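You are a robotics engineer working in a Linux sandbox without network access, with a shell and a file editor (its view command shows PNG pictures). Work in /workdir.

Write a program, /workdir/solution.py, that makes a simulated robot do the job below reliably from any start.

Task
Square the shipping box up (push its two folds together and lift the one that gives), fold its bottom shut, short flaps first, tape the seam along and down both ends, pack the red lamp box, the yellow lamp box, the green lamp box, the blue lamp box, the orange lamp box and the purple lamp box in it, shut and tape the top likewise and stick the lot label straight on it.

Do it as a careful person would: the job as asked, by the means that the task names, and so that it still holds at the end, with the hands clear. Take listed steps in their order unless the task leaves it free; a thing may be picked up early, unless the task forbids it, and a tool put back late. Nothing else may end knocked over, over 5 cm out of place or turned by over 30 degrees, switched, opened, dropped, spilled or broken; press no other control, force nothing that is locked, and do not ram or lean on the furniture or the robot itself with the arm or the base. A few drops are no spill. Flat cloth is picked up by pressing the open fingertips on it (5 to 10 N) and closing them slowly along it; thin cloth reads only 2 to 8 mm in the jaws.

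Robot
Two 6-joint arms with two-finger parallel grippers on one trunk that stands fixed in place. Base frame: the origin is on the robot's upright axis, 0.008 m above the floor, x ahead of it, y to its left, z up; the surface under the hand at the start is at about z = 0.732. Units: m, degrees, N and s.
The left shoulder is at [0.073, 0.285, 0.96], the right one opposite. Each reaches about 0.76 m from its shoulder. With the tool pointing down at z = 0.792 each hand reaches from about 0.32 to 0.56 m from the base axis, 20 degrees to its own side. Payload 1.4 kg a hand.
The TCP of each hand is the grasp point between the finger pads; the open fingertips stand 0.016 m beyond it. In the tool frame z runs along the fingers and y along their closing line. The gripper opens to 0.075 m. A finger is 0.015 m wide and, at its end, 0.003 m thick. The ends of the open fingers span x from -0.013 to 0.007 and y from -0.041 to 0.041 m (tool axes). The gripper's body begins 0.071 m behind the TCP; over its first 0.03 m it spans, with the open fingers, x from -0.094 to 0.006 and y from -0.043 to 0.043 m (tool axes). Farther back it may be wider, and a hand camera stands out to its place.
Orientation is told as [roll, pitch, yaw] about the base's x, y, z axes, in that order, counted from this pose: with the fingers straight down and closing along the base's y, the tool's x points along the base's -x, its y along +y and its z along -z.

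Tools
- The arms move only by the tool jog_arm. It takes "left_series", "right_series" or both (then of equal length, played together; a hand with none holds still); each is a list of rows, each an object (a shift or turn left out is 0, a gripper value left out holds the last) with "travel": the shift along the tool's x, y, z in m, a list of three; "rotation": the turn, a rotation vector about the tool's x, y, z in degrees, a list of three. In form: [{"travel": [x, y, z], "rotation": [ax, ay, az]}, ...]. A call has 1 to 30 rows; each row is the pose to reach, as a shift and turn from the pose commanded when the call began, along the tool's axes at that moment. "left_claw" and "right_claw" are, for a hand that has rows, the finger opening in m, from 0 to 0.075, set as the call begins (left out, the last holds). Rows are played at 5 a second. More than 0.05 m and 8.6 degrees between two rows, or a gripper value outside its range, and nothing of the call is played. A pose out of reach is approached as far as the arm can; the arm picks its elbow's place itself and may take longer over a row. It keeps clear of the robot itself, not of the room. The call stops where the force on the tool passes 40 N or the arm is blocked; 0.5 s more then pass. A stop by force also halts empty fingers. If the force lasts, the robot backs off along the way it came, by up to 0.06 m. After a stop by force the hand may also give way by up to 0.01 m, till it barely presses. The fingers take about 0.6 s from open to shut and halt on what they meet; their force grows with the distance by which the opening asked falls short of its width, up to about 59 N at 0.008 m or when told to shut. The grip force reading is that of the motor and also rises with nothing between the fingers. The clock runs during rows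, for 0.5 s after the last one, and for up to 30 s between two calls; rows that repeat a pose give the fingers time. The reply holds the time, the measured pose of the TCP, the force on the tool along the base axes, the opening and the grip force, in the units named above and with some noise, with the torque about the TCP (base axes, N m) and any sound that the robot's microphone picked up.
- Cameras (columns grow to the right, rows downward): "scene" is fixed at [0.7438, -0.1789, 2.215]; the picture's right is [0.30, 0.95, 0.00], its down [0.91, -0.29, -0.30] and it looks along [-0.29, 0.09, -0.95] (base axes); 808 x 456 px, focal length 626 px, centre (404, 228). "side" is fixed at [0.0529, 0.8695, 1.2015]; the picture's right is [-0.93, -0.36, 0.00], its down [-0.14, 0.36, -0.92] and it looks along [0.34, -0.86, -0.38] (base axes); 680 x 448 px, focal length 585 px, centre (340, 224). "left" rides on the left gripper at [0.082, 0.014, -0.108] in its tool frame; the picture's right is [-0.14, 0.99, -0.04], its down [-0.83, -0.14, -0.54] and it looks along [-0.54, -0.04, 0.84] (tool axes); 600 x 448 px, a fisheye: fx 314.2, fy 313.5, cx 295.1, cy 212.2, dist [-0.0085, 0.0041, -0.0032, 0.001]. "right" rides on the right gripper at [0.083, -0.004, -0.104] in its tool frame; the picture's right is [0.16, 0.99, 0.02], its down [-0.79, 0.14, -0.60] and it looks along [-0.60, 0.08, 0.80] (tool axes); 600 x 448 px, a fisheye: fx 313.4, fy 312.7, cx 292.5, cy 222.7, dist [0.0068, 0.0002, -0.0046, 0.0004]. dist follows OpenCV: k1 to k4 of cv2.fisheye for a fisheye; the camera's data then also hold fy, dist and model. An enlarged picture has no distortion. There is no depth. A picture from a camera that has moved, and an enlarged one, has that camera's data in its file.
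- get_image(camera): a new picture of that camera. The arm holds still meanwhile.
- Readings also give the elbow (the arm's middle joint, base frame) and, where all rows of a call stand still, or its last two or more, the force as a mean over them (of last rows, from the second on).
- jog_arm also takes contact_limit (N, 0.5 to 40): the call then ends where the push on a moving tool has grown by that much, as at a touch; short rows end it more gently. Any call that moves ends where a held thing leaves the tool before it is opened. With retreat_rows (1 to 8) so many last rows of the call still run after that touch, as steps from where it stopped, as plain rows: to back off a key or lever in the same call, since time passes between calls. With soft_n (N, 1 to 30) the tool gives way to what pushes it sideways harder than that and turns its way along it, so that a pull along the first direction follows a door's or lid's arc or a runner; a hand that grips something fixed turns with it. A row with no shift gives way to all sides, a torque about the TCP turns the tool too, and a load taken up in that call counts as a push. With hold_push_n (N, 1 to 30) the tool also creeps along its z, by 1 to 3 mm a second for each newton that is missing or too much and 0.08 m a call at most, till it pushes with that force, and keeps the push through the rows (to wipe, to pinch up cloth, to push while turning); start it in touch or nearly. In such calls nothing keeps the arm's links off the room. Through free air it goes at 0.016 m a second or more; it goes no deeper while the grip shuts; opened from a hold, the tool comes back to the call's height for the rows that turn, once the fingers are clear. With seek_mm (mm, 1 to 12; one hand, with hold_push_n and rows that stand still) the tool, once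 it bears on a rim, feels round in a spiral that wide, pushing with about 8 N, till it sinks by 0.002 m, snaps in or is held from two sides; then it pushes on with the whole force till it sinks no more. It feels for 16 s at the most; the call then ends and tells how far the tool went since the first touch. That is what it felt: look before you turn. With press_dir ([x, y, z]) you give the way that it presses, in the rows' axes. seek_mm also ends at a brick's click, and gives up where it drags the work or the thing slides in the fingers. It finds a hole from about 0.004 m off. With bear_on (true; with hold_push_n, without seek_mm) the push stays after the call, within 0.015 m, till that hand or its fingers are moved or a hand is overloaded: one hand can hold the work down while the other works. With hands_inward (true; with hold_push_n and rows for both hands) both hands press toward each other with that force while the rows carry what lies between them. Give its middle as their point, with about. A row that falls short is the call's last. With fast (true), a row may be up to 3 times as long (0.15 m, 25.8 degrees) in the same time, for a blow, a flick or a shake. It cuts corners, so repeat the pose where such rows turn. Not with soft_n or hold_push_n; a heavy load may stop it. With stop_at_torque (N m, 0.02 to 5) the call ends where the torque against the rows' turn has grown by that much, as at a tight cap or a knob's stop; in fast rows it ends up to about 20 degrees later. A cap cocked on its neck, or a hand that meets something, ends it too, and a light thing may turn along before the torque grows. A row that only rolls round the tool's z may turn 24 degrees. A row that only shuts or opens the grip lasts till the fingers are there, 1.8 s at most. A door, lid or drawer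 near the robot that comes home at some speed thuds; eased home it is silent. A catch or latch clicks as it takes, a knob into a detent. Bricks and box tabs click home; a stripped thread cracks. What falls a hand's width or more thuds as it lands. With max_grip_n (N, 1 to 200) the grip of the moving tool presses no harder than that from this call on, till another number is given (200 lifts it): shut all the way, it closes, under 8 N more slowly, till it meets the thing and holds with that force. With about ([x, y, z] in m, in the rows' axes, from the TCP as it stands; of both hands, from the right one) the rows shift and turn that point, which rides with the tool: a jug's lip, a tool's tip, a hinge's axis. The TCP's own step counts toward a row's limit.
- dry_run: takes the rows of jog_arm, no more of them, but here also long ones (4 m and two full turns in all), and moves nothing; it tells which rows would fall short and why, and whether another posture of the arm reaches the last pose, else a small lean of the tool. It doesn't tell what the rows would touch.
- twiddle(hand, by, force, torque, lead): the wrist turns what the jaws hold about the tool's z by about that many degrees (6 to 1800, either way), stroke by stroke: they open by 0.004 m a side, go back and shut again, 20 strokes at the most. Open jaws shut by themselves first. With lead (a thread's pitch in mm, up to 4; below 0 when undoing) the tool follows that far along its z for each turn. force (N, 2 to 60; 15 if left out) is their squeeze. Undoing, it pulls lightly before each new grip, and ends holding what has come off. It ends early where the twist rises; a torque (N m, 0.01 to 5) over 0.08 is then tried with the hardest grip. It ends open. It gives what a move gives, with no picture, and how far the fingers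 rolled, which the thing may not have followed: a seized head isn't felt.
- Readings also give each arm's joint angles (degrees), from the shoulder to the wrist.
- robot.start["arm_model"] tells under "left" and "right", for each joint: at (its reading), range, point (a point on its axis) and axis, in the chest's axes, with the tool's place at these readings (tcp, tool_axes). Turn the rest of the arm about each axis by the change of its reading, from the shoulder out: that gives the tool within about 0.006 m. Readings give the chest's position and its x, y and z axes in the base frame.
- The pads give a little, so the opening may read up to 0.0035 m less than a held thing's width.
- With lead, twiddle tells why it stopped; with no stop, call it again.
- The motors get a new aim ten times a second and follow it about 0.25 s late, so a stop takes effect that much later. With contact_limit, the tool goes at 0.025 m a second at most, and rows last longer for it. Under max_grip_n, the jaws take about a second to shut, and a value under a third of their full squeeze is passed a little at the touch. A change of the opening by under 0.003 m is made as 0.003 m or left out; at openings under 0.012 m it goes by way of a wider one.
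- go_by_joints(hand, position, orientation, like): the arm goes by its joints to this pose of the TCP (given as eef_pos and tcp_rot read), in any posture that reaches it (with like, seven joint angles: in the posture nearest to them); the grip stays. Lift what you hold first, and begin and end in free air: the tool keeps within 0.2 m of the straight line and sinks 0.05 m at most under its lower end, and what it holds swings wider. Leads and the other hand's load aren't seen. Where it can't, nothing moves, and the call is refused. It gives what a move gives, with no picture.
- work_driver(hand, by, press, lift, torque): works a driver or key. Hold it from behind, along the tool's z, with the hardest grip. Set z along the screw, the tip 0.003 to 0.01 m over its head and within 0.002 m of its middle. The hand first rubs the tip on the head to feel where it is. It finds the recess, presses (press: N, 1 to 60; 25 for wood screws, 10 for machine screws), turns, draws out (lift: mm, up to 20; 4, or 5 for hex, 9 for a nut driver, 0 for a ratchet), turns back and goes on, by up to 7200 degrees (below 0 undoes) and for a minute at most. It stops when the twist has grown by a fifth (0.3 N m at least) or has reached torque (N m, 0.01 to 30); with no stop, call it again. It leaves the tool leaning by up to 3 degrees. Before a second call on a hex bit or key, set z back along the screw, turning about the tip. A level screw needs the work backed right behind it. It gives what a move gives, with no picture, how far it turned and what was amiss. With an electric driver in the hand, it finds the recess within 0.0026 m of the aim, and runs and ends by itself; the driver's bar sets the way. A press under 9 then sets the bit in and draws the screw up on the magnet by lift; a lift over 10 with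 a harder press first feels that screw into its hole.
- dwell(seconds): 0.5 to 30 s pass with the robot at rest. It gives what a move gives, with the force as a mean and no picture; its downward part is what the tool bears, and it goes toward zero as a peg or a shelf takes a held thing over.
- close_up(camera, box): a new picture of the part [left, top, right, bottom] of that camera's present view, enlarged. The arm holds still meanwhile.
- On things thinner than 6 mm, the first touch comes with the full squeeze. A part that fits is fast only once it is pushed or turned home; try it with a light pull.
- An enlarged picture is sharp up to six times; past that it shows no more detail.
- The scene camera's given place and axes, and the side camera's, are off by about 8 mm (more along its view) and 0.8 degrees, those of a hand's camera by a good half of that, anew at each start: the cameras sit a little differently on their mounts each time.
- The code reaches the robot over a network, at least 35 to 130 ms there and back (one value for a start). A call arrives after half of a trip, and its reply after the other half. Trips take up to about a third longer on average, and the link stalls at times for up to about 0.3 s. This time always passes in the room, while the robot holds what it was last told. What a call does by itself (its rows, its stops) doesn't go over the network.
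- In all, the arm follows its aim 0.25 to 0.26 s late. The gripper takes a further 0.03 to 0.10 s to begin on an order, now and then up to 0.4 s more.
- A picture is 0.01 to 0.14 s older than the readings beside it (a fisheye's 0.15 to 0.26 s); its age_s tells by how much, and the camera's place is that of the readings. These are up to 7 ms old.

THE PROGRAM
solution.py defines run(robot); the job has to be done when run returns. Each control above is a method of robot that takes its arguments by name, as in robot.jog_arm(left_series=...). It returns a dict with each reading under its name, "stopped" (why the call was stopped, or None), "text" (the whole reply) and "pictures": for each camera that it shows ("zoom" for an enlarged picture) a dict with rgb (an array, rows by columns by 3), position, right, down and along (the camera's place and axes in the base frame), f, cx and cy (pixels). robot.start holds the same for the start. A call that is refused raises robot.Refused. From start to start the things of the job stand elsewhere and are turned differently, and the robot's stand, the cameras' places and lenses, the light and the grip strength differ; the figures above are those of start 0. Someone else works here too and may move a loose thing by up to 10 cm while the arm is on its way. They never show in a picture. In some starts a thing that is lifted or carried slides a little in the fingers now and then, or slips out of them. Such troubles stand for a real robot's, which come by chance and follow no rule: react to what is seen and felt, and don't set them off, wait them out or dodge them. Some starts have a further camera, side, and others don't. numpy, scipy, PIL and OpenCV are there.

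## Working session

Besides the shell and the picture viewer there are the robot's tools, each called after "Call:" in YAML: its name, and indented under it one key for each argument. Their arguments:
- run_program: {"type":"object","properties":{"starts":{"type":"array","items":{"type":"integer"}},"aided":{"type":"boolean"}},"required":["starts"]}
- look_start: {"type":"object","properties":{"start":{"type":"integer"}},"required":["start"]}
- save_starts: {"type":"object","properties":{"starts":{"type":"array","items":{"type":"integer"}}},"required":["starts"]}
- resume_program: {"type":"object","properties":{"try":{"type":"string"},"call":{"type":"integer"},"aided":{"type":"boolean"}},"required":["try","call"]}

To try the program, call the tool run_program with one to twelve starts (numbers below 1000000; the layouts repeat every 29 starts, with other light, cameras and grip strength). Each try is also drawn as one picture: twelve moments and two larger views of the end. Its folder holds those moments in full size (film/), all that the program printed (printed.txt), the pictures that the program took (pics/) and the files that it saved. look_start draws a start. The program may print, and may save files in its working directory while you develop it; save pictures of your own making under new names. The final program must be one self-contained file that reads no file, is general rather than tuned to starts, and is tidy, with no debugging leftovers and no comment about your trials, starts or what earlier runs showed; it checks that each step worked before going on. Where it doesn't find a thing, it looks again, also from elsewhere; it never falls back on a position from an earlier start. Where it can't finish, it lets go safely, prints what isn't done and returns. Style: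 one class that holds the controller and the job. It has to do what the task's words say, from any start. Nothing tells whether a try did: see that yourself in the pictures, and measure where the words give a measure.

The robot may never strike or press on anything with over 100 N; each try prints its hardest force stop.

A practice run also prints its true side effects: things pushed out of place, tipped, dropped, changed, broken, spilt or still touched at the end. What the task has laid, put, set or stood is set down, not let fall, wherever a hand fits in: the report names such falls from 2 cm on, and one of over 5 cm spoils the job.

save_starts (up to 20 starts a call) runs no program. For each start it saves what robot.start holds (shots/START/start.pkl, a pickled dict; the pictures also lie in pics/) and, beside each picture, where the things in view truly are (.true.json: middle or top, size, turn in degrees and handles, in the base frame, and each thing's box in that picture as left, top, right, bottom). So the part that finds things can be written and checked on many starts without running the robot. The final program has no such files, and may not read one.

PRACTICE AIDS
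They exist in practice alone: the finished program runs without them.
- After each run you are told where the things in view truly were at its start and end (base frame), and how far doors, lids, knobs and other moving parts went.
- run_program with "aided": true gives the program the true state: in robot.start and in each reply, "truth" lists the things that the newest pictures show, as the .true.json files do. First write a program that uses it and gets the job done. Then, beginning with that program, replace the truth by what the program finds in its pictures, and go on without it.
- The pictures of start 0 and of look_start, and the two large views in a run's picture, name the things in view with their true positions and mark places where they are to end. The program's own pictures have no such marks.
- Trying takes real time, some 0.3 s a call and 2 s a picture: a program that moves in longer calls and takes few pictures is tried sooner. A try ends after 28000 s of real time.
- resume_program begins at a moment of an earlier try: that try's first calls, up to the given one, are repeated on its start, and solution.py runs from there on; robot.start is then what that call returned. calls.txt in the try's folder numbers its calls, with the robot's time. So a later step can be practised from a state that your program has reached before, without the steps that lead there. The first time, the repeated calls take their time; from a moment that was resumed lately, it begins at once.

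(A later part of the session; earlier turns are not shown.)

Call:
run_program:
  starts: [217,228,229,231,232,233,234,235,236,237,238,239]
  aided: true

```text
start 217: the program ran to its end; ended at 1235 s after 556 calls; force stops 0; side effects: none; picture: runs/144_start217/film.png
truly, at the start (base frame, m): red lamp box middle [0.452, -0.467, 0.78], turned 172.0 degrees; shipping box inside top [0.472, -0.066, 0.816], turned -90.0 degrees; yellow lamp box middle [0.341, -0.311, 0.78], turned 48.0 degrees; green lamp box middle [0.332, -0.506, 0.78], turned -105.0 degrees; blue lamp box middle [0.542, -0.489, 0.78], turned 118.0 degrees; orange lamp box middle [0.336, -0.582, 0.78], turned 62.0 degrees; purple lamp box middle [0.587, -0.393, 0.78], turned 124.0 degrees; lot label middle [0.502, 0.366, 0.812], turned -84.0 degrees; shipping box left bottom flap middle [0.431, -0.031, 0.745], turned to 0.0 degrees (shut 90.0, open 0.0); shipping box front bottom flap middle [0.427, -0.066, 0.739], turned to 0.0 degrees (shut 90.0, open 0.0); shipping box back bottom flap middle [0.427, -0.216, 0.748], turned to 0.0 degrees (shut 90.0, open 0.0); shipping box left wall middle [0.521, -0.031, 0.745], turned to 2.0 degrees (shut 90.0, open 0.0); shipping box right bottom flap middle [0.431, -0.251, 0.742], turned to -0.0 degrees (shut 90.0, open 0.0); blue tape gun middle [0.497, 0.184, 0.766], turned -6.0 degrees; shipping box back wall middle [0.521, -0.216, 0.748], turned to 178.0 degrees (shut 90.0, open 0.0); shipping box right wall middle [0.521, -0.252, 0.742], turned to 2.0 degrees (shut 90.0, open 0.0)
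truly, at the end (base frame, m): shipping box middle [0.52, -0.026, 0.795], turned -66.0 degrees; red lamp box middle [0.46, 0.019, 0.788], turned 112.0 degrees; shipping box inside top [0.451, -0.058, 0.745], turned -66.0 degrees; yellow lamp box middle [0.521, -0.1, 0.788], turned -157.0 degrees; green lamp box middle [0.493, -0.039, 0.784], turned -66.0 degrees; blue lamp box middle [0.406, 0.0, 0.788], turned -158.0 degrees; orange lamp box middle [0.464, -0.121, 0.788], turned -157.0 degrees; purple lamp box middle [0.429, -0.061, 0.784], turned 114.0 degrees; lot label middle [0.491, -0.042, 0.852], turned -156.0 degrees
truly, parts that move: shipping box left bottom flap turns from 90 (shut) to 0 (open) degrees: 0 at the start, 0 to 110.8 on the way, 89.7 at the end; shipping box front bottom flap turns from 90 (shut) to 0 (open) degrees: 0 at the start, -5.7 to 90.3 on the way, 90 at the end; shipping box back bottom flap turns from 90 (shut) to 0 (open) degrees: 0 at the start, -6.3 to 90.3 on the way, 90 at the end; shipping box left wall turns from 90 (shut) to 0 (open) degrees: 2 at the start, 2 to 135 on the way, 88.8 at the end; shipping box right bottom flap turns from 90 (shut) to 0 (open) degrees: -0 at the start, -0 to 111.5 on the way, 89.7 at the end; shipping box back wall turns from 90 (shut) to 0 (open) degrees: 178 at the start, 45 to 178 on the way, 91.2 at the end; shipping box right wall turns from 90 (shut) to 0 (open) degrees: 2 at the start, 2 to 135 on the way, 88.8 at the end; shipping box left top flap turns from 90 (shut) to 0 (open) degrees: 0 at the start, 0 to 99.4 on the way, 89.9 at the end

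start 228: the program ran to its end; ended at 1182 s after 551 calls; force stops 0; side effects: none; picture: runs/144_start228/film.png
truly, at the start (base frame, m): red lamp box middle [0.474, -0.3, 0.787], turned 140.0 degrees; shipping box inside top [0.365, 0.136, 0.822], turned -95.0 degrees; yellow lamp box middle [0.375, -0.303, 0.787], turned 31.0 degrees; green lamp box middle [0.611, -0.287, 0.787], turned 124.0 degrees; blue lamp box middle [0.523, -0.224, 0.787], turned 98.0 degrees; orange lamp box middle [0.46, -0.384, 0.787], turned 76.0 degrees; purple lamp box middle [0.351, -0.198, 0.787], turned 171.0 degrees; lot label middle [0.382, 0.511, 0.819], turned -81.0 degrees; shipping box back bottom flap middle [0.307, -0.009, 0.755], turned to 0.0 degrees (shut 90.0, open 0.0); shipping box front bottom flap middle [0.321, 0.14, 0.746], turned to 0.0 degrees (shut 90.0, open 0.0); shipping box right bottom flap middle [0.307, -0.045, 0.748], turned to -0.0 degrees (shut 90.0, open 0.0); shipping box left bottom flap middle [0.328, 0.174, 0.752], turned to 0.0 degrees (shut 90.0, open 0.0); shipping box back wall middle [0.4, -0.018, 0.755], turned to 178.0 degrees (shut 90.0, open 0.0); shipping box right wall middle [0.397, -0.054, 0.748], turned to 2.0 degrees (shut 90.0, open 0.0); shipping box left wall middle [0.418, 0.166, 0.752], turned to 2.0 degrees (shut 90.0, open 0.0); shipping box back top flap middle [0.493, -0.027, 0.755], turned to 0.0 degrees (shut 90.0, open 0.0)
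truly, at the end (base frame, m): shipping box middle [0.522, 0.07, 0.801], turned -68.0 degrees; red lamp box middle [0.467, 0.12, 0.794], turned 21.0 degrees; shipping box inside top [0.451, 0.041, 0.752], turned -68.0 degrees; yellow lamp box middle [0.523, -0.008, 0.794], turned -159.0 degrees; green lamp box middle [0.495, 0.054, 0.79], turned 23.0 degrees; blue lamp box middle [0.407, 0.094, 0.794], turned -70.0 degrees; orange lamp box middle [0.463, -0.03, 0.794], turned -69.0 degrees; purple lamp box middle [0.433, 0.03, 0.791], turned -68.0 degrees; lot label middle [0.486, 0.053, 0.859], turned -158.0 degrees; shipping box back top flap middle [0.416, 0.024, 0.857], turned to 90.2 degrees (shut 90.0, open 0.0); shipping box right top flap middle [0.479, -0.029, 0.853], turned to 89.9 degrees (shut 90.0, open 0.0); shipping box back wall middle [0.381, 0.009, 0.801], turned to 91.3 degrees (shut 90.0, open 0.0); label feeder middle [0.42, 0.517, 0.781], turned -82.0 degrees; shipping box right wall middle [0.494, -0.064, 0.801], turned to 88.7 degrees (shut 90.0, open 0.0); blue tape gun middle [0.462, 0.333, 0.773], turned 33.0 degrees; shipping box left top flap middle [0.424, 0.108, 0.853], turned to 89.9 degrees (shut 90.0, open 0.0)
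truly, parts that move: shipping box back bottom flap turns from 90 (shut) to 0 (open) degrees: 0 at the start, -10.4 to 90.3 on the way, 90 at the end; shipping box front bottom flap turns from 90 (shut) to 0 (open) degrees: 0 at the start, -6.1 to 90.3 on the way, 90 at the end; shipping box right bottom flap turns from 90 (shut) to 0 (open) degrees: -0 at the start, -0 to 112.5 on the way, 89.8 at the end; shipping box left bottom flap turns from 90 (shut) to 0 (open) degrees: 0 at the start, 0 to 112 on the way, 89.7 at the end; shipping box back wall turns from 90 (shut) to 0 (open) degrees: 178 at the start, 45 to 178 on the way, 91.3 at the end; shipping box right wall turns from 90 (shut) to 0 (open) degrees: 2 at the start, 2 to 135 on the way, 88.7 at the end; shipping box left wall turns from 90 (shut) to 0 (open) degrees: 2 at the start, 2 to 135 on the way, 88.7 at the end; shipping box back top flap turns from 90 (shut) to 0 (open) degrees: 0 at the start, -4.3 to 90.3 on the way, 90.2 at the end

start 229: the program ran to its end; ended at 1149 s after 540 calls; force stops 0; side effects: none; picture: runs/144_start229/film.png
truly, at the start (base frame, m): shipping box middle [0.467, 0.145, 0.738], turned -88.0 degrees; red lamp box middle [0.34, -0.25, 0.779], turned -153.0 degrees; shipping box inside top [0.418, 0.144, 0.815], turned -88.0 degrees; yellow lamp box middle [0.37, -0.418, 0.779], turned 113.0 degrees; green lamp box middle [0.334, -0.144, 0.779], turned 92.0 degrees; blue lamp box middle [0.535, -0.141, 0.779], turned -76.0 degrees; orange lamp box middle [0.356, -0.336, 0.779], turned 160.0 degrees; purple lamp box middle [0.495, -0.291, 0.779], turned -51.0 degrees; lot label middle [0.41, 0.568, 0.811], turned -86.0 degrees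; shipping box front bottom flap middle [0.373, 0.142, 0.738], turned to 0.0 degrees (shut 90.0, open 0.0); shipping box back bottom flap middle [0.379, -0.008, 0.747], turned to 0.0 degrees (shut 90.0, open 0.0); shipping box left bottom flap middle [0.376, 0.177, 0.745], turned to 0.0 degrees (shut 90.0, open 0.0); shipping box right bottom flap middle [0.384, -0.043, 0.741], turned to -0.0 degrees (shut 90.0, open 0.0); shipping box back wall middle [0.473, -0.004, 0.747], turned to 178.0 degrees (shut 90.0, open 0.0); shipping box left wall middle [0.466, 0.181, 0.745], turned to 2.0 degrees (shut 90.0, open 0.0); shipping box left top flap middle [0.556, 0.184, 0.745], turned to 0.0 degrees (shut 90.0, open 0.0)
truly, at the end (base frame, m): shipping box middle [0.525, 0.089, 0.794], turned -71.0 degrees; red lamp box middle [0.477, 0.138, 0.786], turned 105.0 degrees; shipping box inside top [0.453, 0.064, 0.744], turned -71.0 degrees; green lamp box middle [0.498, 0.077, 0.782], turned 18.0 degrees; blue lamp box middle [0.414, 0.121, 0.786], turned -74.0 degrees; orange lamp box middle [0.46, -0.005, 0.786], turned -72.0 degrees; purple lamp box middle [0.437, 0.055, 0.782], turned 19.0 degrees; lot label middle [0.491, 0.076, 0.851], turned -161.0 degrees; blue tape gun middle [0.406, 0.387, 0.765], turned 9.0 degrees; shipping box left top flap middle [0.43, 0.133, 0.846], turned to 89.9 degrees (shut 90.0, open 0.0); shipping box left wall middle [0.417, 0.168, 0.794], turned to 88.9 degrees (shut 90.0, open 0.0); label feeder middle [0.448, 0.571, 0.774], turned -86.0 degrees; shipping box right top flap middle [0.476, -0.007, 0.846], turned to 89.9 degrees (shut 90.0, open 0.0); shipping box back top flap middle [0.417, 0.049, 0.849], turned to 90.1 degrees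 (shut 90.0, open 0.0); shipping box back wall middle [0.381, 0.036, 0.794], turned to 91.1 degrees (shut 90.0, open 0.0); shipping box right wall middle [0.489, -0.043, 0.794], turned to 88.9 degrees (shut 90.0, open 0.0)
truly, parts that move: shipping box front bottom flap turns from 90 (shut) to 0 (open) degrees: 0 at the start, -4.8 to 90.3 on the way, 90 at the end; shipping box back bottom flap turns from 90 (shut) to 0 (open) degrees: 0 at the start, -3.9 to 90.3 on the way, 90 at the end; shipping box left bottom flap turns from 90 (shut) to 0 (open) degrees: 0 at the start, 0 to 111.2 on the way, 89.7 at the end; shipping box right bottom flap turns from 90 (shut) to 0 (open) degrees: -0 at the start, -0 to 110.4 on the way, 89.7 at the end; shipping box back wall turns from 90 (shut) to 0 (open) degrees: 178 at the start, 45 to 178 on the way, 91.1 at the end; shipping box left wall turns from 90 (shut) to 0 (open) degrees: 2 at the start, 2 to 135 on the way, 88.9 at the end; shipping box left top flap turns from 90 (shut) to 0 (open) degrees: 0 at the start, 0 to 101.9 on the way, 89.9 at the end; shipping box front top flap turns from 90 (shut) to 0 (open) degrees: 0 at the start, -0.6 to 90.3 on the way, 90.2 at the end

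start 231: the program ran to its end; ended at 702 s after 326 calls; force stops 0; side effects: none; picture: runs/144_start231/film.png
truly, at the start (base frame, m): red lamp box middle [0.352, -0.347, 0.774], turned -15.0 degrees; shipping box inside top [0.429, 0.048, 0.809], turned -80.0 degrees; yellow lamp box middle [0.314, -0.181, 0.774], turned -121.0 degrees; green lamp box middle [0.488, -0.255, 0.774], turned -57.0 degrees; blue lamp box middle [0.396, -0.416, 0.774], turned -96.0 degrees; orange lamp box middle [0.487, -0.495, 0.774], turned 102.0 degrees; purple lamp box middle [0.335, -0.487, 0.774], turned 58.0 degrees; lot label middle [0.405, 0.457, 0.805], turned -112.0 degrees; shipping box left bottom flap middle [0.383, 0.076, 0.738], turned to 0.0 degrees (shut 90.0, open 0.0); shipping box front bottom flap middle [0.385, 0.041, 0.732], turned to 0.0 degrees (shut 90.0, open 0.0); shipping box back bottom flap middle [0.411, -0.107, 0.741], turned to 0.0 degrees (shut 90.0, open 0.0); shipping box left wall middle [0.472, 0.091, 0.738], turned to 2.0 degrees (shut 90.0, open 0.0); blue tape gun middle [0.404, 0.244, 0.759], turned 6.0 degrees; shipping box back wall middle [0.504, -0.091, 0.741], turned to 178.0 degrees (shut 90.0, open 0.0); shipping box left top flap middle [0.56, 0.107, 0.738], turned to 0.0 degrees (shut 90.0, open 0.0); shipping box front top flap middle [0.57, 0.073, 0.732], turned to 0.0 degrees (shut 90.0, open 0.0)
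truly, at the end (base frame, m): shipping box middle [0.486, 0.104, 0.788], turned -56.0 degrees; red lamp box middle [0.425, 0.14, 0.781], turned -147.0 degrees; shipping box inside top [0.422, 0.061, 0.738], turned -56.0 degrees; yellow lamp box middle [0.348, -0.135, 0.774], turned -121.0 degrees; green lamp box middle [0.488, -0.255, 0.774], turned -57.0 degrees; blue lamp box middle [0.396, -0.416, 0.774], turned -96.0 degrees; orange lamp box middle [0.487, -0.495, 0.774], turned 102.0 degrees; purple lamp box middle [0.335, -0.487, 0.774], turned 58.0 degrees; lot label middle [0.405, 0.457, 0.805], turned -112.0 degrees; shipping box back top flap middle [0.362, 0.013, 0.881], turned to 0.8 degrees (shut 90.0, open 0.0); shipping box right top flap middle [0.486, -0.034, 0.878], turned to -0.0 degrees (shut 90.0, open 0.0); shipping box back wall middle [0.362, 0.013, 0.788], turned to 92.6 degrees (shut 90.0, open 0.0); shipping box right wall middle [0.486, -0.034, 0.788], turned to 87.4 degrees (shut 90.0, open 0.0); shipping box back bottom flap middle [0.394, 0.034, 0.732], turned to 90.1 degrees (shut 90.0, open 0.0); shipping box right bottom flap middle [0.464, -0.003, 0.736], turned to 89.8 degrees (shut 90.0, open 0.0); shipping box left top flap middle [0.361, 0.151, 0.878], turned to 0.5 degrees (shut 90.0, open 0.0)
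truly, parts that move: shipping box left bottom flap turns from 90 (shut) to 0 (open) degrees: 0 at the start, 0 to 111.4 on the way, 89.8 at the end; shipping box front bottom flap turns from 90 (shut) to 0 (open) degrees: 0 at the start, -6.3 to 90.3 on the way, 90.1 at the end; shipping box back bottom flap turns from 90 (shut) to 0 (open) degrees: 0 at the start, -4.8 to 90.3 on the way, 90.1 at the end; shipping box left wall turns from 90 (shut) to 0 (open) degrees: 2 at the start, 2 to 135 on the way, 87.4 at the end; shipping box back wall turns from 90 (shut) to 0 (open) degrees: 178 at the start, 45 to 178 on the way, 92.6 at the end; shipping box left top flap turns from 90 (shut) to 0 (open) degrees: 0 at the start, 0 to 0.5 on the way, 0.5 at the end; shipping box front top flap turns from 90 (shut) to 0 (open) degrees: 0 at the start, -0.6 to 1.5 on the way, 0.1 at the end; shipping box back top flap turns from 90 (shut) to 0 (open) degrees: 0 at the start, 0 to 1.2 on the way, 0.8 at the end

start 232: the program ran to its end; ended at 1104 s after 509 calls; force stops 0; side effects: none; picture: runs/144_start232/film.png
truly, at the start (base frame, m): shipping box middle [0.376, 0.024, 0.733], turned -95.0 degrees; red lamp box middle [0.451, -0.424, 0.774], turned 109.0 degrees; shipping box inside top [0.327, 0.028, 0.81], turned -95.0 degrees; yellow lamp box middle [0.371, -0.567, 0.774], turned -118.0 degrees; green lamp box middle [0.291, -0.366, 0.774], turned -100.0 degrees; blue lamp box middle [0.374, -0.293, 0.774], turned -75.0 degrees; orange lamp box middle [0.566, -0.272, 0.774], turned 73.0 degrees; purple lamp box middle [0.455, -0.336, 0.774], turned -155.0 degrees; lot label middle [0.386, 0.468, 0.806], turned -91.0 degrees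; shipping box front bottom flap middle [0.283, 0.032, 0.733], turned to 0.0 degrees (shut 90.0, open 0.0); shipping box left bottom flap middle [0.289, 0.066, 0.74], turned to 0.0 degrees (shut 90.0, open 0.0); shipping box back bottom flap middle [0.271, -0.118, 0.742], turned to 0.0 degrees (shut 90.0, open 0.0); shipping box left wall middle [0.379, 0.059, 0.74], turned to 2.0 degrees (shut 90.0, open 0.0); shipping box back wall middle [0.364, -0.125, 0.742], turned to 178.0 degrees (shut 90.0, open 0.0); shipping box right bottom flap middle [0.272, -0.153, 0.736], turned to -0.0 degrees (shut 90.0, open 0.0); shipping box left top flap middle [0.469, 0.052, 0.74], turned to 0.0 degrees (shut 90.0, open 0.0)
truly, at the end (base frame, m): shipping box middle [0.533, -0.037, 0.789], turned -70.0 degrees; red lamp box middle [0.481, 0.013, 0.781], turned 20.0 degrees; shipping box inside top [0.461, -0.063, 0.739], turned -70.0 degrees; green lamp box middle [0.502, -0.05, 0.777], turned -69.0 degrees; blue lamp box middle [0.421, -0.014, 0.781], turned 110.0 degrees; orange lamp box middle [0.467, -0.133, 0.781], turned -70.0 degrees; purple lamp box middle [0.442, -0.069, 0.778], turned -70.0 degrees; lot label middle [0.496, -0.055, 0.846], turned -161.0 degrees; shipping box back top flap middle [0.426, -0.081, 0.844], turned to 90.2 degrees (shut 90.0, open 0.0); shipping box back wall middle [0.39, -0.094, 0.789], turned to 92.0 degrees (shut 90.0, open 0.0); shipping box right top flap middle [0.486, -0.135, 0.841], turned to 89.9 degrees (shut 90.0, open 0.0); shipping box right wall middle [0.5, -0.171, 0.789], turned to 88.0 degrees (shut 90.0, open 0.0); shipping box left top flap middle [0.438, 0.004, 0.841], turned to 89.9 degrees (shut 90.0, open 0.0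); shipping box front top flap middle [0.497, -0.05, 0.844], turned to 90.2 degrees (shut 90.0, open 0.0); label feeder middle [0.424, 0.467, 0.769], turned -91.0 degrees; shipping box back bottom flap middle [0.426, -0.081, 0.733], turned to 90.0 degrees (shut 90.0, open 0.0)
truly, parts that move: shipping box front bottom flap turns from 90 (shut) to 0 (open) degrees: 0 at the start, -11.1 to 90.3 on the way, 90 at the end; shipping box left bottom flap turns from 90 (shut) to 0 (open) degrees: 0 at the start, 0 to 113.7 on the way, 89.7 at the end; shipping box back bottom flap turns from 90 (shut) to 0 (open) degrees: 0 at the start, -10.5 to 90.3 on the way, 90 at the end; shipping box left wall turns from 90 (shut) to 0 (open) degrees: 2 at the start, 2 to 135 on the way, 88 at the end; shipping box back wall turns from 90 (shut) to 0 (open) degrees: 178 at the start, 45 to 178 on the way, 92 at the end; shipping box right bottom flap turns from 90 (shut) to 0 (open) degrees: -0 at the start, -0 to 112.3 on the way, 89.8 at the end; shipping box left top flap turns from 90 (shut) to 0 (open) degrees: 0 at the start, 0 to 102 on the way, 89.9 at the end; shipping box back top flap turns from 90 (shut) to 0 (open) degrees: 0 at the start, -8.8 to 90.3 on the way, 90.2 at the end

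start 233: the program ran to its end; ended at 1099 s after 511 calls; force stops 1, the hardest at 40 N; side effects: sc gun on the floor; small carton front top is still touched; small carton back top is still touched; picture: runs/144_start233/film.png
truly, at the start (base frame, m): red lamp box middle [0.44, -0.463, 0.78], turned -162.0 degrees; shipping box inside top [0.399, 0.007, 0.816], turned -78.0 degrees; yellow lamp box middle [0.415, -0.3, 0.78], turned 118.0 degrees; green lamp box middle [0.693, -0.321, 0.78], turned -69.0 degrees; blue lamp box middle [0.608, -0.332, 0.78], turned 47.0 degrees; orange lamp box middle [0.518, -0.373, 0.78], turned -122.0 degrees; purple lamp box middle [0.526, -0.454, 0.78], turned 157.0 degrees; lot label middle [0.416, 0.466, 0.813], turned -91.0 degrees; shipping box left bottom flap middle [0.353, 0.033, 0.746], turned to 0.0 degrees (shut 90.0, open 0.0); shipping box front bottom flap middle [0.356, -0.002, 0.74], turned to 0.0 degrees (shut 90.0, open 0.0); shipping box right bottom flap middle [0.397, -0.183, 0.742], turned to -0.0 degrees (shut 90.0, open 0.0); shipping box back bottom flap middle [0.386, -0.149, 0.749], turned to 0.0 degrees (shut 90.0, open 0.0); shipping box left wall middle [0.441, 0.051, 0.746], turned to 2.0 degrees (shut 90.0, open 0.0); shipping box right wall middle [0.485, -0.165, 0.742], turned to 2.0 degrees (shut 90.0, open 0.0); shipping box back wall middle [0.478, -0.13, 0.749], turned to 178.0 degrees (shut 90.0, open 0.0); shipping box left top flap middle [0.529, 0.069, 0.746], turned to 0.0 degrees (shut 90.0, open 0.0)
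truly, at the end (base frame, m): shipping box middle [0.516, 0.088, 0.795], turned -68.0 degrees; red lamp box middle [0.459, 0.14, 0.787], turned 112.0 degrees; shipping box inside top [0.444, 0.06, 0.746], turned -68.0 degrees; yellow lamp box middle [0.513, 0.011, 0.787], turned -71.0 degrees; green lamp box middle [0.486, 0.076, 0.783], turned 112.0 degrees; blue lamp box middle [0.405, 0.114, 0.787], turned 110.0 degrees; orange lamp box middle [0.453, -0.01, 0.787], turned 110.0 degrees; purple lamp box middle [0.429, 0.051, 0.783], turned 21.0 degrees; lot label middle [0.416, 0.466, 0.813], turned -91.0 degrees; shipping box front top flap middle [0.48, 0.074, 0.851], turned to 90.3 degrees (shut 90.0, open 0.0); shipping box back top flap middle [0.41, 0.041, 0.852], turned to 88.3 degrees (shut 90.0, open 0.0); shipping box right top flap middle [0.471, -0.011, 0.847], turned to 90.0 degrees (shut 90.0, open 0.0); shipping box left top flap middle [0.419, 0.126, 0.847], turned to 90.0 degrees (shut 90.0, open 0.0); shipping box back wall middle [0.375, 0.027, 0.795], turned to 91.8 degrees (shut 90.0, open 0.0); shipping box right wall middle [0.486, -0.047, 0.795], turned to 88.2 degrees (shut 90.0, open 0.0); shipping box front bottom flap middle [0.48, 0.074, 0.74], turned to 90.0 degrees (shut 90.0, open 0.0)
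truly, parts that move: shipping box left bottom flap turns from 90 (shut) to 0 (open) degrees: 0 at the start, 0 to 111.7 on the way, 89.7 at the end; shipping box front bottom flap turns from 90 (shut) to 0 (open) degrees: 0 at the start, -5.8 to 90.3 on the way, 90 at the end; shipping box right bottom flap turns from 90 (shut) to 0 (open) degrees: -0 at the start, -0.1 to 110.7 on the way, 89.8 at the end; shipping box back bottom flap turns from 90 (shut) to 0 (open) degrees: 0 at the start, -5.9 to 90.3 on the way, 90.1 at the end; shipping box left wall turns from 90 (shut) to 0 (open) degrees: 2 at the start, 2 to 135 on the way, 88.2 at the end; shipping box right wall turns from 90 (shut) to 0 (open) degrees: 2 at the start, 2 to 135 on the way, 88.2 at the end; shipping box back wall turns from 90 (shut) to 0 (open) degrees: 178 at the start, 45 to 178 on the way, 91.8 at the end; shipping box left top flap turns from 90 (shut) to 0 (open) degrees: 0 at the start, -0.1 to 101.2 on the way, 90 at the end

start 234: the program ran to its end; ended at 1210 s after 547 calls; force stops 0; side effects: none; picture: runs/144_start234/film.png
truly, at the start (base frame, m): shipping box middle [0.429, 0.145, 0.745], turned -77.0 degrees; red lamp box middle [0.451, -0.41, 0.785], turned 179.0 degrees; shipping box inside top [0.38, 0.134, 0.822], turned -77.0 degrees; yellow lamp box middle [0.359, -0.21, 0.785], turned 90.0 degrees; green lamp box middle [0.455, -0.294, 0.785], turned -42.0 degrees; blue lamp box middle [0.486, -0.196, 0.785], turned 94.0 degrees; orange lamp box middle [0.569, -0.193, 0.785], turned -45.0 degrees; purple lamp box middle [0.582, -0.324, 0.785], turned -174.0 degrees; lot label middle [0.554, 0.525, 0.818], turned -90.0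 degrees; shipping box front bottom flap middle [0.337, 0.125, 0.745], turned to 0.0 degrees (shut 90.0, open 0.0); shipping box left bottom flap middle [0.333, 0.16, 0.752], turned to 0.0 degrees (shut 90.0, open 0.0); shipping box back bottom flap middle [0.371, -0.022, 0.754], turned to 0.0 degrees (shut 90.0, open 0.0); shipping box right bottom flap middle [0.382, -0.055, 0.748], turned to -0.0 degrees (shut 90.0, open 0.0); shipping box left wall middle [0.421, 0.18, 0.752], turned to 2.0 degrees (shut 90.0, open 0.0); shipping box back wall middle [0.462, -0.001, 0.754], turned to 178.0 degrees (shut 90.0, open 0.0); shipping box right wall middle [0.47, -0.035, 0.748], turned to 2.0 degrees (shut 90.0, open 0.0)
truly, at the end (base frame, m): shipping box middle [0.527, 0.067, 0.801], turned -70.0 degrees; red lamp box middle [0.472, 0.119, 0.793], turned 110.0 degrees; shipping box inside top [0.455, 0.041, 0.751], turned -70.0 degrees; yellow lamp box middle [0.523, -0.007, 0.793], turned -158.0 degrees; green lamp box middle [0.5, 0.057, 0.789], turned 112.0 degrees; blue lamp box middle [0.415, 0.097, 0.793], turned -70.0 degrees; orange lamp box middle [0.466, -0.03, 0.793], turned -69.0 degrees; purple lamp box middle [0.439, 0.035, 0.789], turned 111.0 degrees; lot label middle [0.491, 0.05, 0.858], turned -160.0 degrees; shipping box right top flap middle [0.48, -0.031, 0.853], turned to 89.9 degrees (shut 90.0, open 0.0); packing tape roll middle [0.552, -0.494, 0.767], turned 50.0 degrees; shipping box right wall middle [0.494, -0.067, 0.801], turned to 88.1 degrees (shut 90.0, open 0.0); shipping box back top flap middle [0.42, 0.023, 0.856], turned to 90.2 degrees (shut 90.0, open 0.0)
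truly, parts that move: shipping box front bottom flap turns from 90 (shut) to 0 (open) degrees: 0 at the start, -4.4 to 90.3 on the way, 90 at the end; shipping box left bottom flap turns from 90 (shut) to 0 (open) degrees: 0 at the start, 0 to 111.3 on the way, 89.7 at the end; shipping box back bottom flap turns from 90 (shut) to 0 (open) degrees: 0 at the start, -10.1 to 90.3 on the way, 90 at the end; shipping box right bottom flap turns from 90 (shut) to 0 (open) degrees: -0 at the start, -0 to 111.5 on the way, 89.8 at the end; shipping box left wall turns from 90 (shut) to 0 (open) degrees: 2 at the start, 2 to 135 on the way, 88.1 at the end; shipping box back wall turns from 90 (shut) to 0 (open) degrees: 178 at the start, 45 to 178 on the way, 91.9 at the end; shipping box right wall turns from 90 (shut) to 0 (open) degrees: 2 at the start, 2 to 90.6 on the way, 88.1 at the end; shipping box left top flap turns from 90 (shut) to 0 (open) degrees: 0 at the start, 0 to 99.4 on the way, 89.9 at the end

start 235: the program ran to its end; ended at 1490 s after 719 calls; force stops 0; side effects: none; picture: runs/144_start235/film.png
truly, at the start (base frame, m): shipping box middle [0.472, 0.069, 0.735], turned -88.0 degrees; red lamp box middle [0.316, -0.224, 0.777], turned 42.0 degrees; shipping box inside top [0.423, 0.068, 0.811], turned -88.0 degrees; yellow lamp box middle [0.383, -0.257, 0.777], turned -160.0 degrees; green lamp box middle [0.384, -0.418, 0.777], turned -133.0 degrees; blue lamp box middle [0.371, -0.509, 0.777], turned 38.0 degrees; orange lamp box middle [0.493, -0.281, 0.777], turned 177.0 degrees; purple lamp box middle [0.378, -0.332, 0.777], turned -2.0 degrees; lot label middle [0.499, 0.501, 0.808], turned -67.0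 degrees; shipping box back bottom flap middle [0.383, -0.083, 0.744], turned to 0.0 degrees (shut 90.0, open 0.0); shipping box front bottom flap middle [0.379, 0.066, 0.735], turned to 0.0 degrees (shut 90.0, open 0.0); shipping box left bottom flap middle [0.382, 0.102, 0.741], turned to 0.0 degrees (shut 90.0, open 0.0); shipping box back wall middle [0.477, -0.081, 0.744], turned to 178.0 degrees (shut 90.0, open 0.0); shipping box left wall middle [0.471, 0.104, 0.741], turned to 2.0 degrees (shut 90.0, open 0.0); shipping box back top flap middle [0.57, -0.078, 0.744], turned to 0.0 degrees (shut 90.0, open 0.0); shipping box front top flap middle [0.566, 0.072, 0.735], turned to 0.0 degrees (shut 90.0, open 0.0)
truly, at the end (base frame, m): shipping box middle [0.667, 0.104, 0.79], turned -73.0 degrees; red lamp box middle [0.622, 0.155, 0.784], turned 14.0 degrees; shipping box inside top [0.594, 0.081, 0.741], turned -73.0 degrees; yellow lamp box middle [0.66, 0.019, 0.784], turned 13.0 degrees; green lamp box middle [0.641, 0.088, 0.78], turned -74.0 degrees; orange lamp box middle [0.596, 0.004, 0.784], turned -78.0 degrees; purple lamp box middle [0.576, 0.076, 0.78], turned 105.0 degrees; lot label middle [0.499, 0.501, 0.808], turned -67.0 degrees; shipping box left wall middle [0.561, 0.186, 0.79], turned to 88.9 degrees (shut 90.0, open 0.0); shipping box back wall middle [0.522, 0.055, 0.79], turned to 91.1 degrees (shut 90.0, open 0.0); shipping box left bottom flap middle [0.573, 0.15, 0.738], turned to 89.7 degrees (shut 90.0, open 0.0); shipping box back bottom flap middle [0.558, 0.067, 0.735], turned to 90.0 degrees (shut 90.0, open 0.0); shipping box left top flap middle [0.573, 0.15, 0.842], turned to 89.9 degrees (shut 90.0, open 0.0); shipping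 box back top flap middle [0.558, 0.067, 0.846], turned to 90.2 degrees (shut 90.0, open 0.0); shipping box front bottom flap middle [0.631, 0.093, 0.735], turned to 90.0 degrees (shut 90.0, open 0.0); shipping box front top flap middle [0.631, 0.093, 0.846], turned to 90.2 degrees (shut 90.0, open 0.0)
truly, parts that move: shipping box back bottom flap turns from 90 (shut) to 0 (open) degrees: 0 at the start, -4.4 to 90.3 on the way, 90 at the end; shipping box front bottom flap turns from 90 (shut) to 0 (open) degrees: 0 at the start, -4.1 to 90.3 on the way, 90 at the end; shipping box left bottom flap turns from 90 (shut) to 0 (open) degrees: 0 at the start, 0 to 111.6 on the way, 89.7 at the end; shipping box back wall turns from 90 (shut) to 0 (open) degrees: 178 at the start, 45 to 178 on the way, 91.1 at the end; shipping box left wall turns from 90 (shut) to 0 (open) degrees: 2 at the start, 2 to 135 on the way, 88.9 at the end; shipping box back top flap turns from 90 (shut) to 0 (open) degrees: 0 at the start, -7.3 to 90.3 on the way, 90.2 at the end; shipping box front top flap turns from 90 (shut) to 0 (open) degrees: 0 at the start, -0.4 to 90.3 on the way, 90.2 at the end; shipping box left top flap turns from 90 (shut) to 0 (open) degrees: 0 at the start, 0 to 99.9 on the way, 89.9 at the end

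start 236: the program ran to its end; ended at 1289 s after 574 calls; force stops 0; side effects: none; picture: runs/144_start236/film.png
truly, at the start (base frame, m): shipping box middle [0.511, 0.119, 0.747], turned -106.0 degrees; red lamp box middle [0.634, -0.303, 0.788], turned 45.0 degrees; shipping box inside top [0.464, 0.133, 0.824], turned -106.0 degrees; yellow lamp box middle [0.554, -0.217, 0.788], turned 139.0 degrees; green lamp box middle [0.428, -0.367, 0.788], turned 16.0 degrees; blue lamp box middle [0.517, -0.28, 0.788], turned -49.0 degrees; orange lamp box middle [0.439, -0.18, 0.788], turned 75.0 degrees; purple lamp box middle [0.609, -0.391, 0.788], turned -122.0 degrees; lot label middle [0.504, 0.481, 0.821], turned -62.0 degrees; shipping box back bottom flap middle [0.38, 0.001, 0.757], turned to 0.0 degrees (shut 90.0, open 0.0); shipping box right bottom flap middle [0.374, -0.034, 0.75], turned to -0.0 degrees (shut 90.0, open 0.0); shipping box front bottom flap middle [0.421, 0.145, 0.747], turned to 0.0 degrees (shut 90.0, open 0.0); shipping box left bottom flap middle [0.434, 0.178, 0.754], turned to 0.0 degrees (shut 90.0, open 0.0); shipping box back wall middle [0.47, -0.025, 0.757], turned to 178.0 degrees (shut 90.0, open 0.0); shipping box right wall middle [0.46, -0.059, 0.75], turned to 2.0 degrees (shut 90.0, open 0.0); shipping box left wall middle [0.521, 0.153, 0.754], turned to 2.0 degrees (shut 90.0, open 0.0)
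truly, at the end (base frame, m): shipping box middle [0.512, 0.079, 0.803], turned -71.0 degrees; red lamp box middle [0.459, 0.129, 0.795], turned -72.0 degrees; shipping box inside top [0.44, 0.054, 0.754], turned -71.0 degrees; yellow lamp box middle [0.503, 0.006, 0.795], turned -71.0 degrees; green lamp box middle [0.479, 0.068, 0.791], turned -161.0 degrees; blue lamp box middle [0.401, 0.11, 0.795], turned 17.0 degrees; orange lamp box middle [0.444, -0.015, 0.795], turned -71.0 degrees; purple lamp box middle [0.42, 0.049, 0.791], turned -71.0 degrees; lot label middle [0.475, 0.065, 0.861], turned -161.0 degrees; shipping box left top flap middle [0.417, 0.122, 0.855], turned to 89.9 degrees (shut 90.0, open 0.0)
truly, parts that move: shipping box back bottom flap turns from 90 (shut) to 0 (open) degrees: 0 at the start, -6.7 to 90.3 on the way, 90 at the end; shipping box right bottom flap turns from 90 (shut) to 0 (open) degrees: -0 at the start, -0 to 109.3 on the way, 89.7 at the end; shipping box front bottom flap turns from 90 (shut) to 0 (open) degrees: 0 at the start, -3.7 to 90.3 on the way, 90 at the end; shipping box left bottom flap turns from 90 (shut) to 0 (open) degrees: 0 at the start, 0 to 116.9 on the way, 89.7 at the end; shipping box back wall turns from 90 (shut) to 0 (open) degrees: 178 at the start, 45 to 178 on the way, 91.5 at the end; shipping box right wall turns from 90 (shut) to 0 (open) degrees: 2 at the start, 2 to 135 on the way, 88.5 at the end; shipping box left wall turns from 90 (shut) to 0 (open) degrees: 2 at the start, 2 to 135 on the way, 88.5 at the end; shipping box right top flap turns from 90 (shut) to 0 (open) degrees: -0 at the start, -0 to 101.7 on the way, 89.9 at the end

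start 237: the program ran to its end; ended at 1171 s after 529 calls; force stops 0; side effects: none; picture: runs/144_start237/film.png
truly, at the start (base frame, m): shipping box middle [0.518, -0.016, 0.752], turned -78.0 degrees; red lamp box middle [0.575, -0.354, 0.792], turned 81.0 degrees; shipping box inside top [0.47, -0.026, 0.828], turned -78.0 degrees; yellow lamp box middle [0.492, -0.336, 0.792], turned -145.0 degrees; green lamp box middle [0.386, -0.485, 0.792], turned -48.0 degrees; blue lamp box middle [0.397, -0.329, 0.792], turned -104.0 degrees; orange lamp box middle [0.488, -0.498, 0.792], turned -113.0 degrees; purple lamp box middle [0.401, -0.566, 0.792], turned -125.0 degrees; lot label middle [0.497, 0.397, 0.825], turned -123.0 degrees; label feeder middle [0.529, 0.377, 0.787], turned -123.0 degrees; blue tape gun middle [0.568, 0.17, 0.779], turned 55.0 degrees; shipping box left bottom flap middle [0.423, 0.0, 0.758], turned to 0.0 degrees (shut 90.0, open 0.0); shipping box left wall middle [0.511, 0.019, 0.758], turned to 2.0 degrees (shut 90.0, open 0.0); packing tape roll middle [0.52, -0.652, 0.772], turned 31.0 degrees; shipping box front bottom flap middle [0.426, -0.035, 0.752], turned to 0.0 degrees (shut 90.0, open 0.0)
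truly, at the end (base frame, m): shipping box middle [0.504, -0.102, 0.807], turned -64.0 degrees; red lamp box middle [0.446, -0.058, 0.8], turned 114.0 degrees; shipping box inside top [0.435, -0.135, 0.758], turned -64.0 degrees; yellow lamp box middle [0.511, -0.174, 0.8], turned 26.0 degrees; green lamp box middle [0.479, -0.115, 0.796], turned 28.0 degrees; blue lamp box middle [0.39, -0.082, 0.8], turned 114.0 degrees; orange lamp box middle [0.458, -0.204, 0.8], turned -64.0 degrees; purple lamp box middle [0.419, -0.142, 0.796], turned -64.0 degrees; lot label middle [0.472, -0.118, 0.865], turned -154.0 degrees; label feeder middle [0.529, 0.377, 0.787], turned -123.0 degrees; shipping box back wall middle [0.367, -0.17, 0.807], turned to 91.0 degrees (shut 90.0, open 0.0); shipping box back top flap middle [0.401, -0.154, 0.863], turned to 90.2 degrees (shut 90.0, open 0.0); shipping box right top flap middle [0.467, -0.203, 0.859], turned to 89.9 degrees (shut 90.0, open 0.0)
truly, parts that move: shipping box left bottom flap turns from 90 (shut) to 0 (open) degrees: 0 at the start, 0 to 110.1 on the way, 89.7 at the end; shipping box left wall turns from 90 (shut) to 0 (open) degrees: 2 at the start, 2 to 135 on the way, 89 at the end; shipping box front bottom flap turns from 90 (shut) to 0 (open) degrees: 0 at the start, -1.6 to 90.3 on the way, 90 at the end; shipping box left top flap turns from 90 (shut) to 0 (open) degrees: 0 at the start, 0 to 99 on the way, 89.9 at the end; shipping box front top flap turns from 90 (shut) to 0 (open) degrees: 0 at the start, -0.7 to 90.3 on the way, 90.2 at the end; shipping box back bottom flap turns from 90 (shut) to 0 (open) degrees: 0 at the start, -6.6 to 90.3 on the way, 90 at the end; shipping box back wall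 turns from 90 (shut) to 0 (open) degrees: 178 at the start, 45 to 178 on the way, 91 at the end; shipping box right bottom flap turns from 90 (shut) to 0 (open) degrees: -0 at the start, -0 to 110.7 on the way, 89.8 at the end

start 238: the program ran to its end; ended at 1157 s after 548 calls; force stops 0; side effects: none; picture: runs/144_start238/film.png
truly, at the start (base frame, m): red lamp box middle [0.498, -0.524, 0.777], turned 70.0 degrees; shipping box inside top [0.45, -0.009, 0.813], turned -81.0 degrees; yellow lamp box middle [0.495, -0.355, 0.777], turned -109.0 degrees; green lamp box middle [0.524, -0.287, 0.777], turned -173.0 degrees; blue lamp box middle [0.408, -0.385, 0.777], turned 87.0 degrees; orange lamp box middle [0.627, -0.336, 0.777], turned 89.0 degrees; purple lamp box middle [0.648, -0.413, 0.777], turned -55.0 degrees; lot label middle [0.488, 0.412, 0.809], turned -63.0 degrees; shipping box left bottom flap middle [0.404, 0.019, 0.743], turned to 0.0 degrees (shut 90.0, open 0.0); shipping box front bottom flap middle [0.406, -0.016, 0.736], turned to 0.0 degrees (shut 90.0, open 0.0); shipping box left wall middle [0.493, 0.034, 0.743], turned to 2.0 degrees (shut 90.0, open 0.0); shipping box right bottom flap middle [0.44, -0.198, 0.739], turned to -0.0 degrees (shut 90.0, open 0.0); shipping box back bottom flap middle [0.43, -0.164, 0.745], turned to 0.0 degrees (shut 90.0, open 0.0); shipping box back wall middle [0.523, -0.149, 0.745], turned to 178.0 degrees (shut 90.0, open 0.0); shipping box left top flap middle [0.581, 0.049, 0.743], turned to 0.0 degrees (shut 90.0, open 0.0); shipping box front top flap middle [0.591, 0.015, 0.736], turned to 0.0 degrees (shut 90.0, open 0.0)
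truly, at the end (base frame, m): shipping box middle [0.536, 0.006, 0.792], turned -71.0 degrees; red lamp box middle [0.486, 0.058, 0.784], turned -73.0 degrees; shipping box inside top [0.464, -0.019, 0.742], turned -71.0 degrees; yellow lamp box middle [0.53, -0.068, 0.784], turned 108.0 degrees; green lamp box middle [0.512, -0.005, 0.781], turned -161.0 degrees; blue lamp box middle [0.43, 0.043, 0.784], turned -73.0 degrees; orange lamp box middle [0.474, -0.089, 0.784], turned 108.0 degrees; purple lamp box middle [0.451, -0.026, 0.781], turned -71.0 degrees; lot label middle [0.498, -0.006, 0.849], turned -161.0 degrees; shipping box back top flap middle [0.428, -0.036, 0.847], turned to 90.2 degrees (shut 90.0, open 0.0); shipping box back wall middle [0.392, -0.048, 0.792], turned to 91.4 degrees (shut 90.0, open 0.0); shipping box right top flap middle [0.488, -0.091, 0.844], turned to 89.9 degrees (shut 90.0, open 0.0); shipping box right wall middle [0.501, -0.127, 0.792], turned to 88.6 degrees (shut 90.0, open 0.0); shipping box front top flap middle [0.5, -0.007, 0.847], turned to 90.2 degrees (shut 90.0, open 0.0); shipping box left top flap middle [0.44, 0.049, 0.844], turned to 89.9 degrees (shut 90.0, open 0.0); shipping box back bottom flap middle [0.428, -0.036, 0.736], turned to 90.0 degrees (shut 90.0, open 0.0)
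truly, parts that move: shipping box left bottom flap turns from 90 (shut) to 0 (open) degrees: 0 at the start, 0 to 111.8 on the way, 89.7 at the end; shipping box front bottom flap turns from 90 (shut) to 0 (open) degrees: 0 at the start, -5.3 to 90.3 on the way, 90 at the end; shipping box left wall turns from 90 (shut) to 0 (open) degrees: 2 at the start, 2 to 135 on the way, 88.6 at the end; shipping box right bottom flap turns from 90 (shut) to 0 (open) degrees: -0 at the start, -0 to 110.7 on the way, 89.7 at the end; shipping box back bottom flap turns from 90 (shut) to 0 (open) degrees: 0 at the start, -5.1 to 90.3 on the way, 90 at the end; shipping box back wall turns from 90 (shut) to 0 (open) degrees: 178 at the start, 45 to 178 on the way, 91.4 at the end; shipping box left top flap turns from 90 (shut) to 0 (open) degrees: 0 at the start, 0 to 101.7 on the way, 89.9 at the end; shipping box front top flap turns from 90 (shut) to 0 (open) degrees: 0 at the start, -0.6 to 90.3 on the way, 90.2 at the end

start 239: the program ran to its end; ended at 1143 s after 528 calls; force stops 0; side effects: none; picture: runs/144_start239/film.png
truly, at the start (base frame, m): red lamp box middle [0.494, -0.196, 0.789], turned -7.0 degrees; shipping box inside top [0.446, 0.123, 0.825], turned -89.0 degrees; yellow lamp box middle [0.41, -0.208, 0.789], turned -167.0 degrees; green lamp box middle [0.49, -0.315, 0.789], turned 150.0 degrees; blue lamp box middle [0.579, -0.222, 0.789], turned -10.0 degrees; orange lamp box middle [0.455, -0.453, 0.789], turned 172.0 degrees; purple lamp box middle [0.586, -0.322, 0.789], turned -108.0 degrees; lot label middle [0.403, 0.465, 0.821], turned -85.0 degrees; shipping box back bottom flap middle [0.403, -0.027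, 0.757], turned to 0.0 degrees (shut 90.0, open 0.0); shipping box front bottom flap middle [0.402, 0.123, 0.748], turned to 0.0 degrees (shut 90.0, open 0.0); shipping box left bottom flap middle [0.405, 0.158, 0.755], turned to 0.0 degrees (shut 90.0, open 0.0); shipping box right bottom flap middle [0.408, -0.062, 0.751], turned to -0.0 degrees (shut 90.0, open 0.0); shipping box back wall middle [0.497, -0.026, 0.757], turned to 178.0 degrees (shut 90.0, open 0.0); shipping box left wall middle [0.495, 0.159, 0.755], turned to 2.0 degrees (shut 90.0, open 0.0); blue tape gun middle [0.467, 0.311, 0.775], turned 23.0 degrees; shipping box back top flap middle [0.591, -0.025, 0.757], turned to 0.0 degrees (shut 90.0, open 0.0)
truly, at the end (base frame, m): shipping box middle [0.494, 0.12, 0.804], turned -63.0 degrees; red lamp box middle [0.437, 0.166, 0.797], turned -65.0 degrees; shipping box inside top [0.426, 0.085, 0.754], turned -63.0 degrees; yellow lamp box middle [0.497, 0.046, 0.797], turned 25.0 degrees; green lamp box middle [0.463, 0.103, 0.793], turned -155.0 degrees; blue lamp box middle [0.378, 0.135, 0.797], turned 24.0 degrees; orange lamp box middle [0.439, 0.018, 0.797], turned 24.0 degrees; purple lamp box middle [0.408, 0.08, 0.793], turned -64.0 degrees; lot label middle [0.458, 0.102, 0.861], turned -153.0 degrees; shipping box left top flap middle [0.394, 0.15, 0.856], turned to 89.9 degrees (shut 90.0, open 0.0); shipping box left wall middle [0.376, 0.184, 0.804], turned to 88.9 degrees (shut 90.0, open 0.0); label feeder middle [0.44, 0.468, 0.784], turned -85.0 degrees
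truly, parts that move: shipping box back bottom flap turns from 90 (shut) to 0 (open) degrees: 0 at the start, -5.8 to 90.3 on the way, 90 at the end; shipping box front bottom flap turns from 90 (shut) to 0 (open) degrees: 0 at the start, -7.2 to 90.3 on the way, 90 at the end; shipping box left bottom flap turns from 90 (shut) to 0 (open) degrees: 0 at the start, 0 to 112.4 on the way, 89.7 at the end; shipping box right bottom flap turns from 90 (shut) to 0 (open) degrees: -0 at the start, -0 to 109.7 on the way, 89.7 at the end; shipping box back wall turns from 90 (shut) to 0 (open) degrees: 178 at the start, 45 to 178 on the way, 91.1 at the end; shipping box left wall turns from 90 (shut) to 0 (open) degrees: 2 at the start, 2 to 135 on the way, 88.9 at the end; shipping box back top flap turns from 90 (shut) to 0 (open) degrees: 0 at the start, -10.1 to 90.3 on the way, 90.2 at the end; shipping box left top flap turns from 90 (shut) to 0 (open) degrees: 0 at the start, 0 to 99.3 on the way, 89.9 at the end
```

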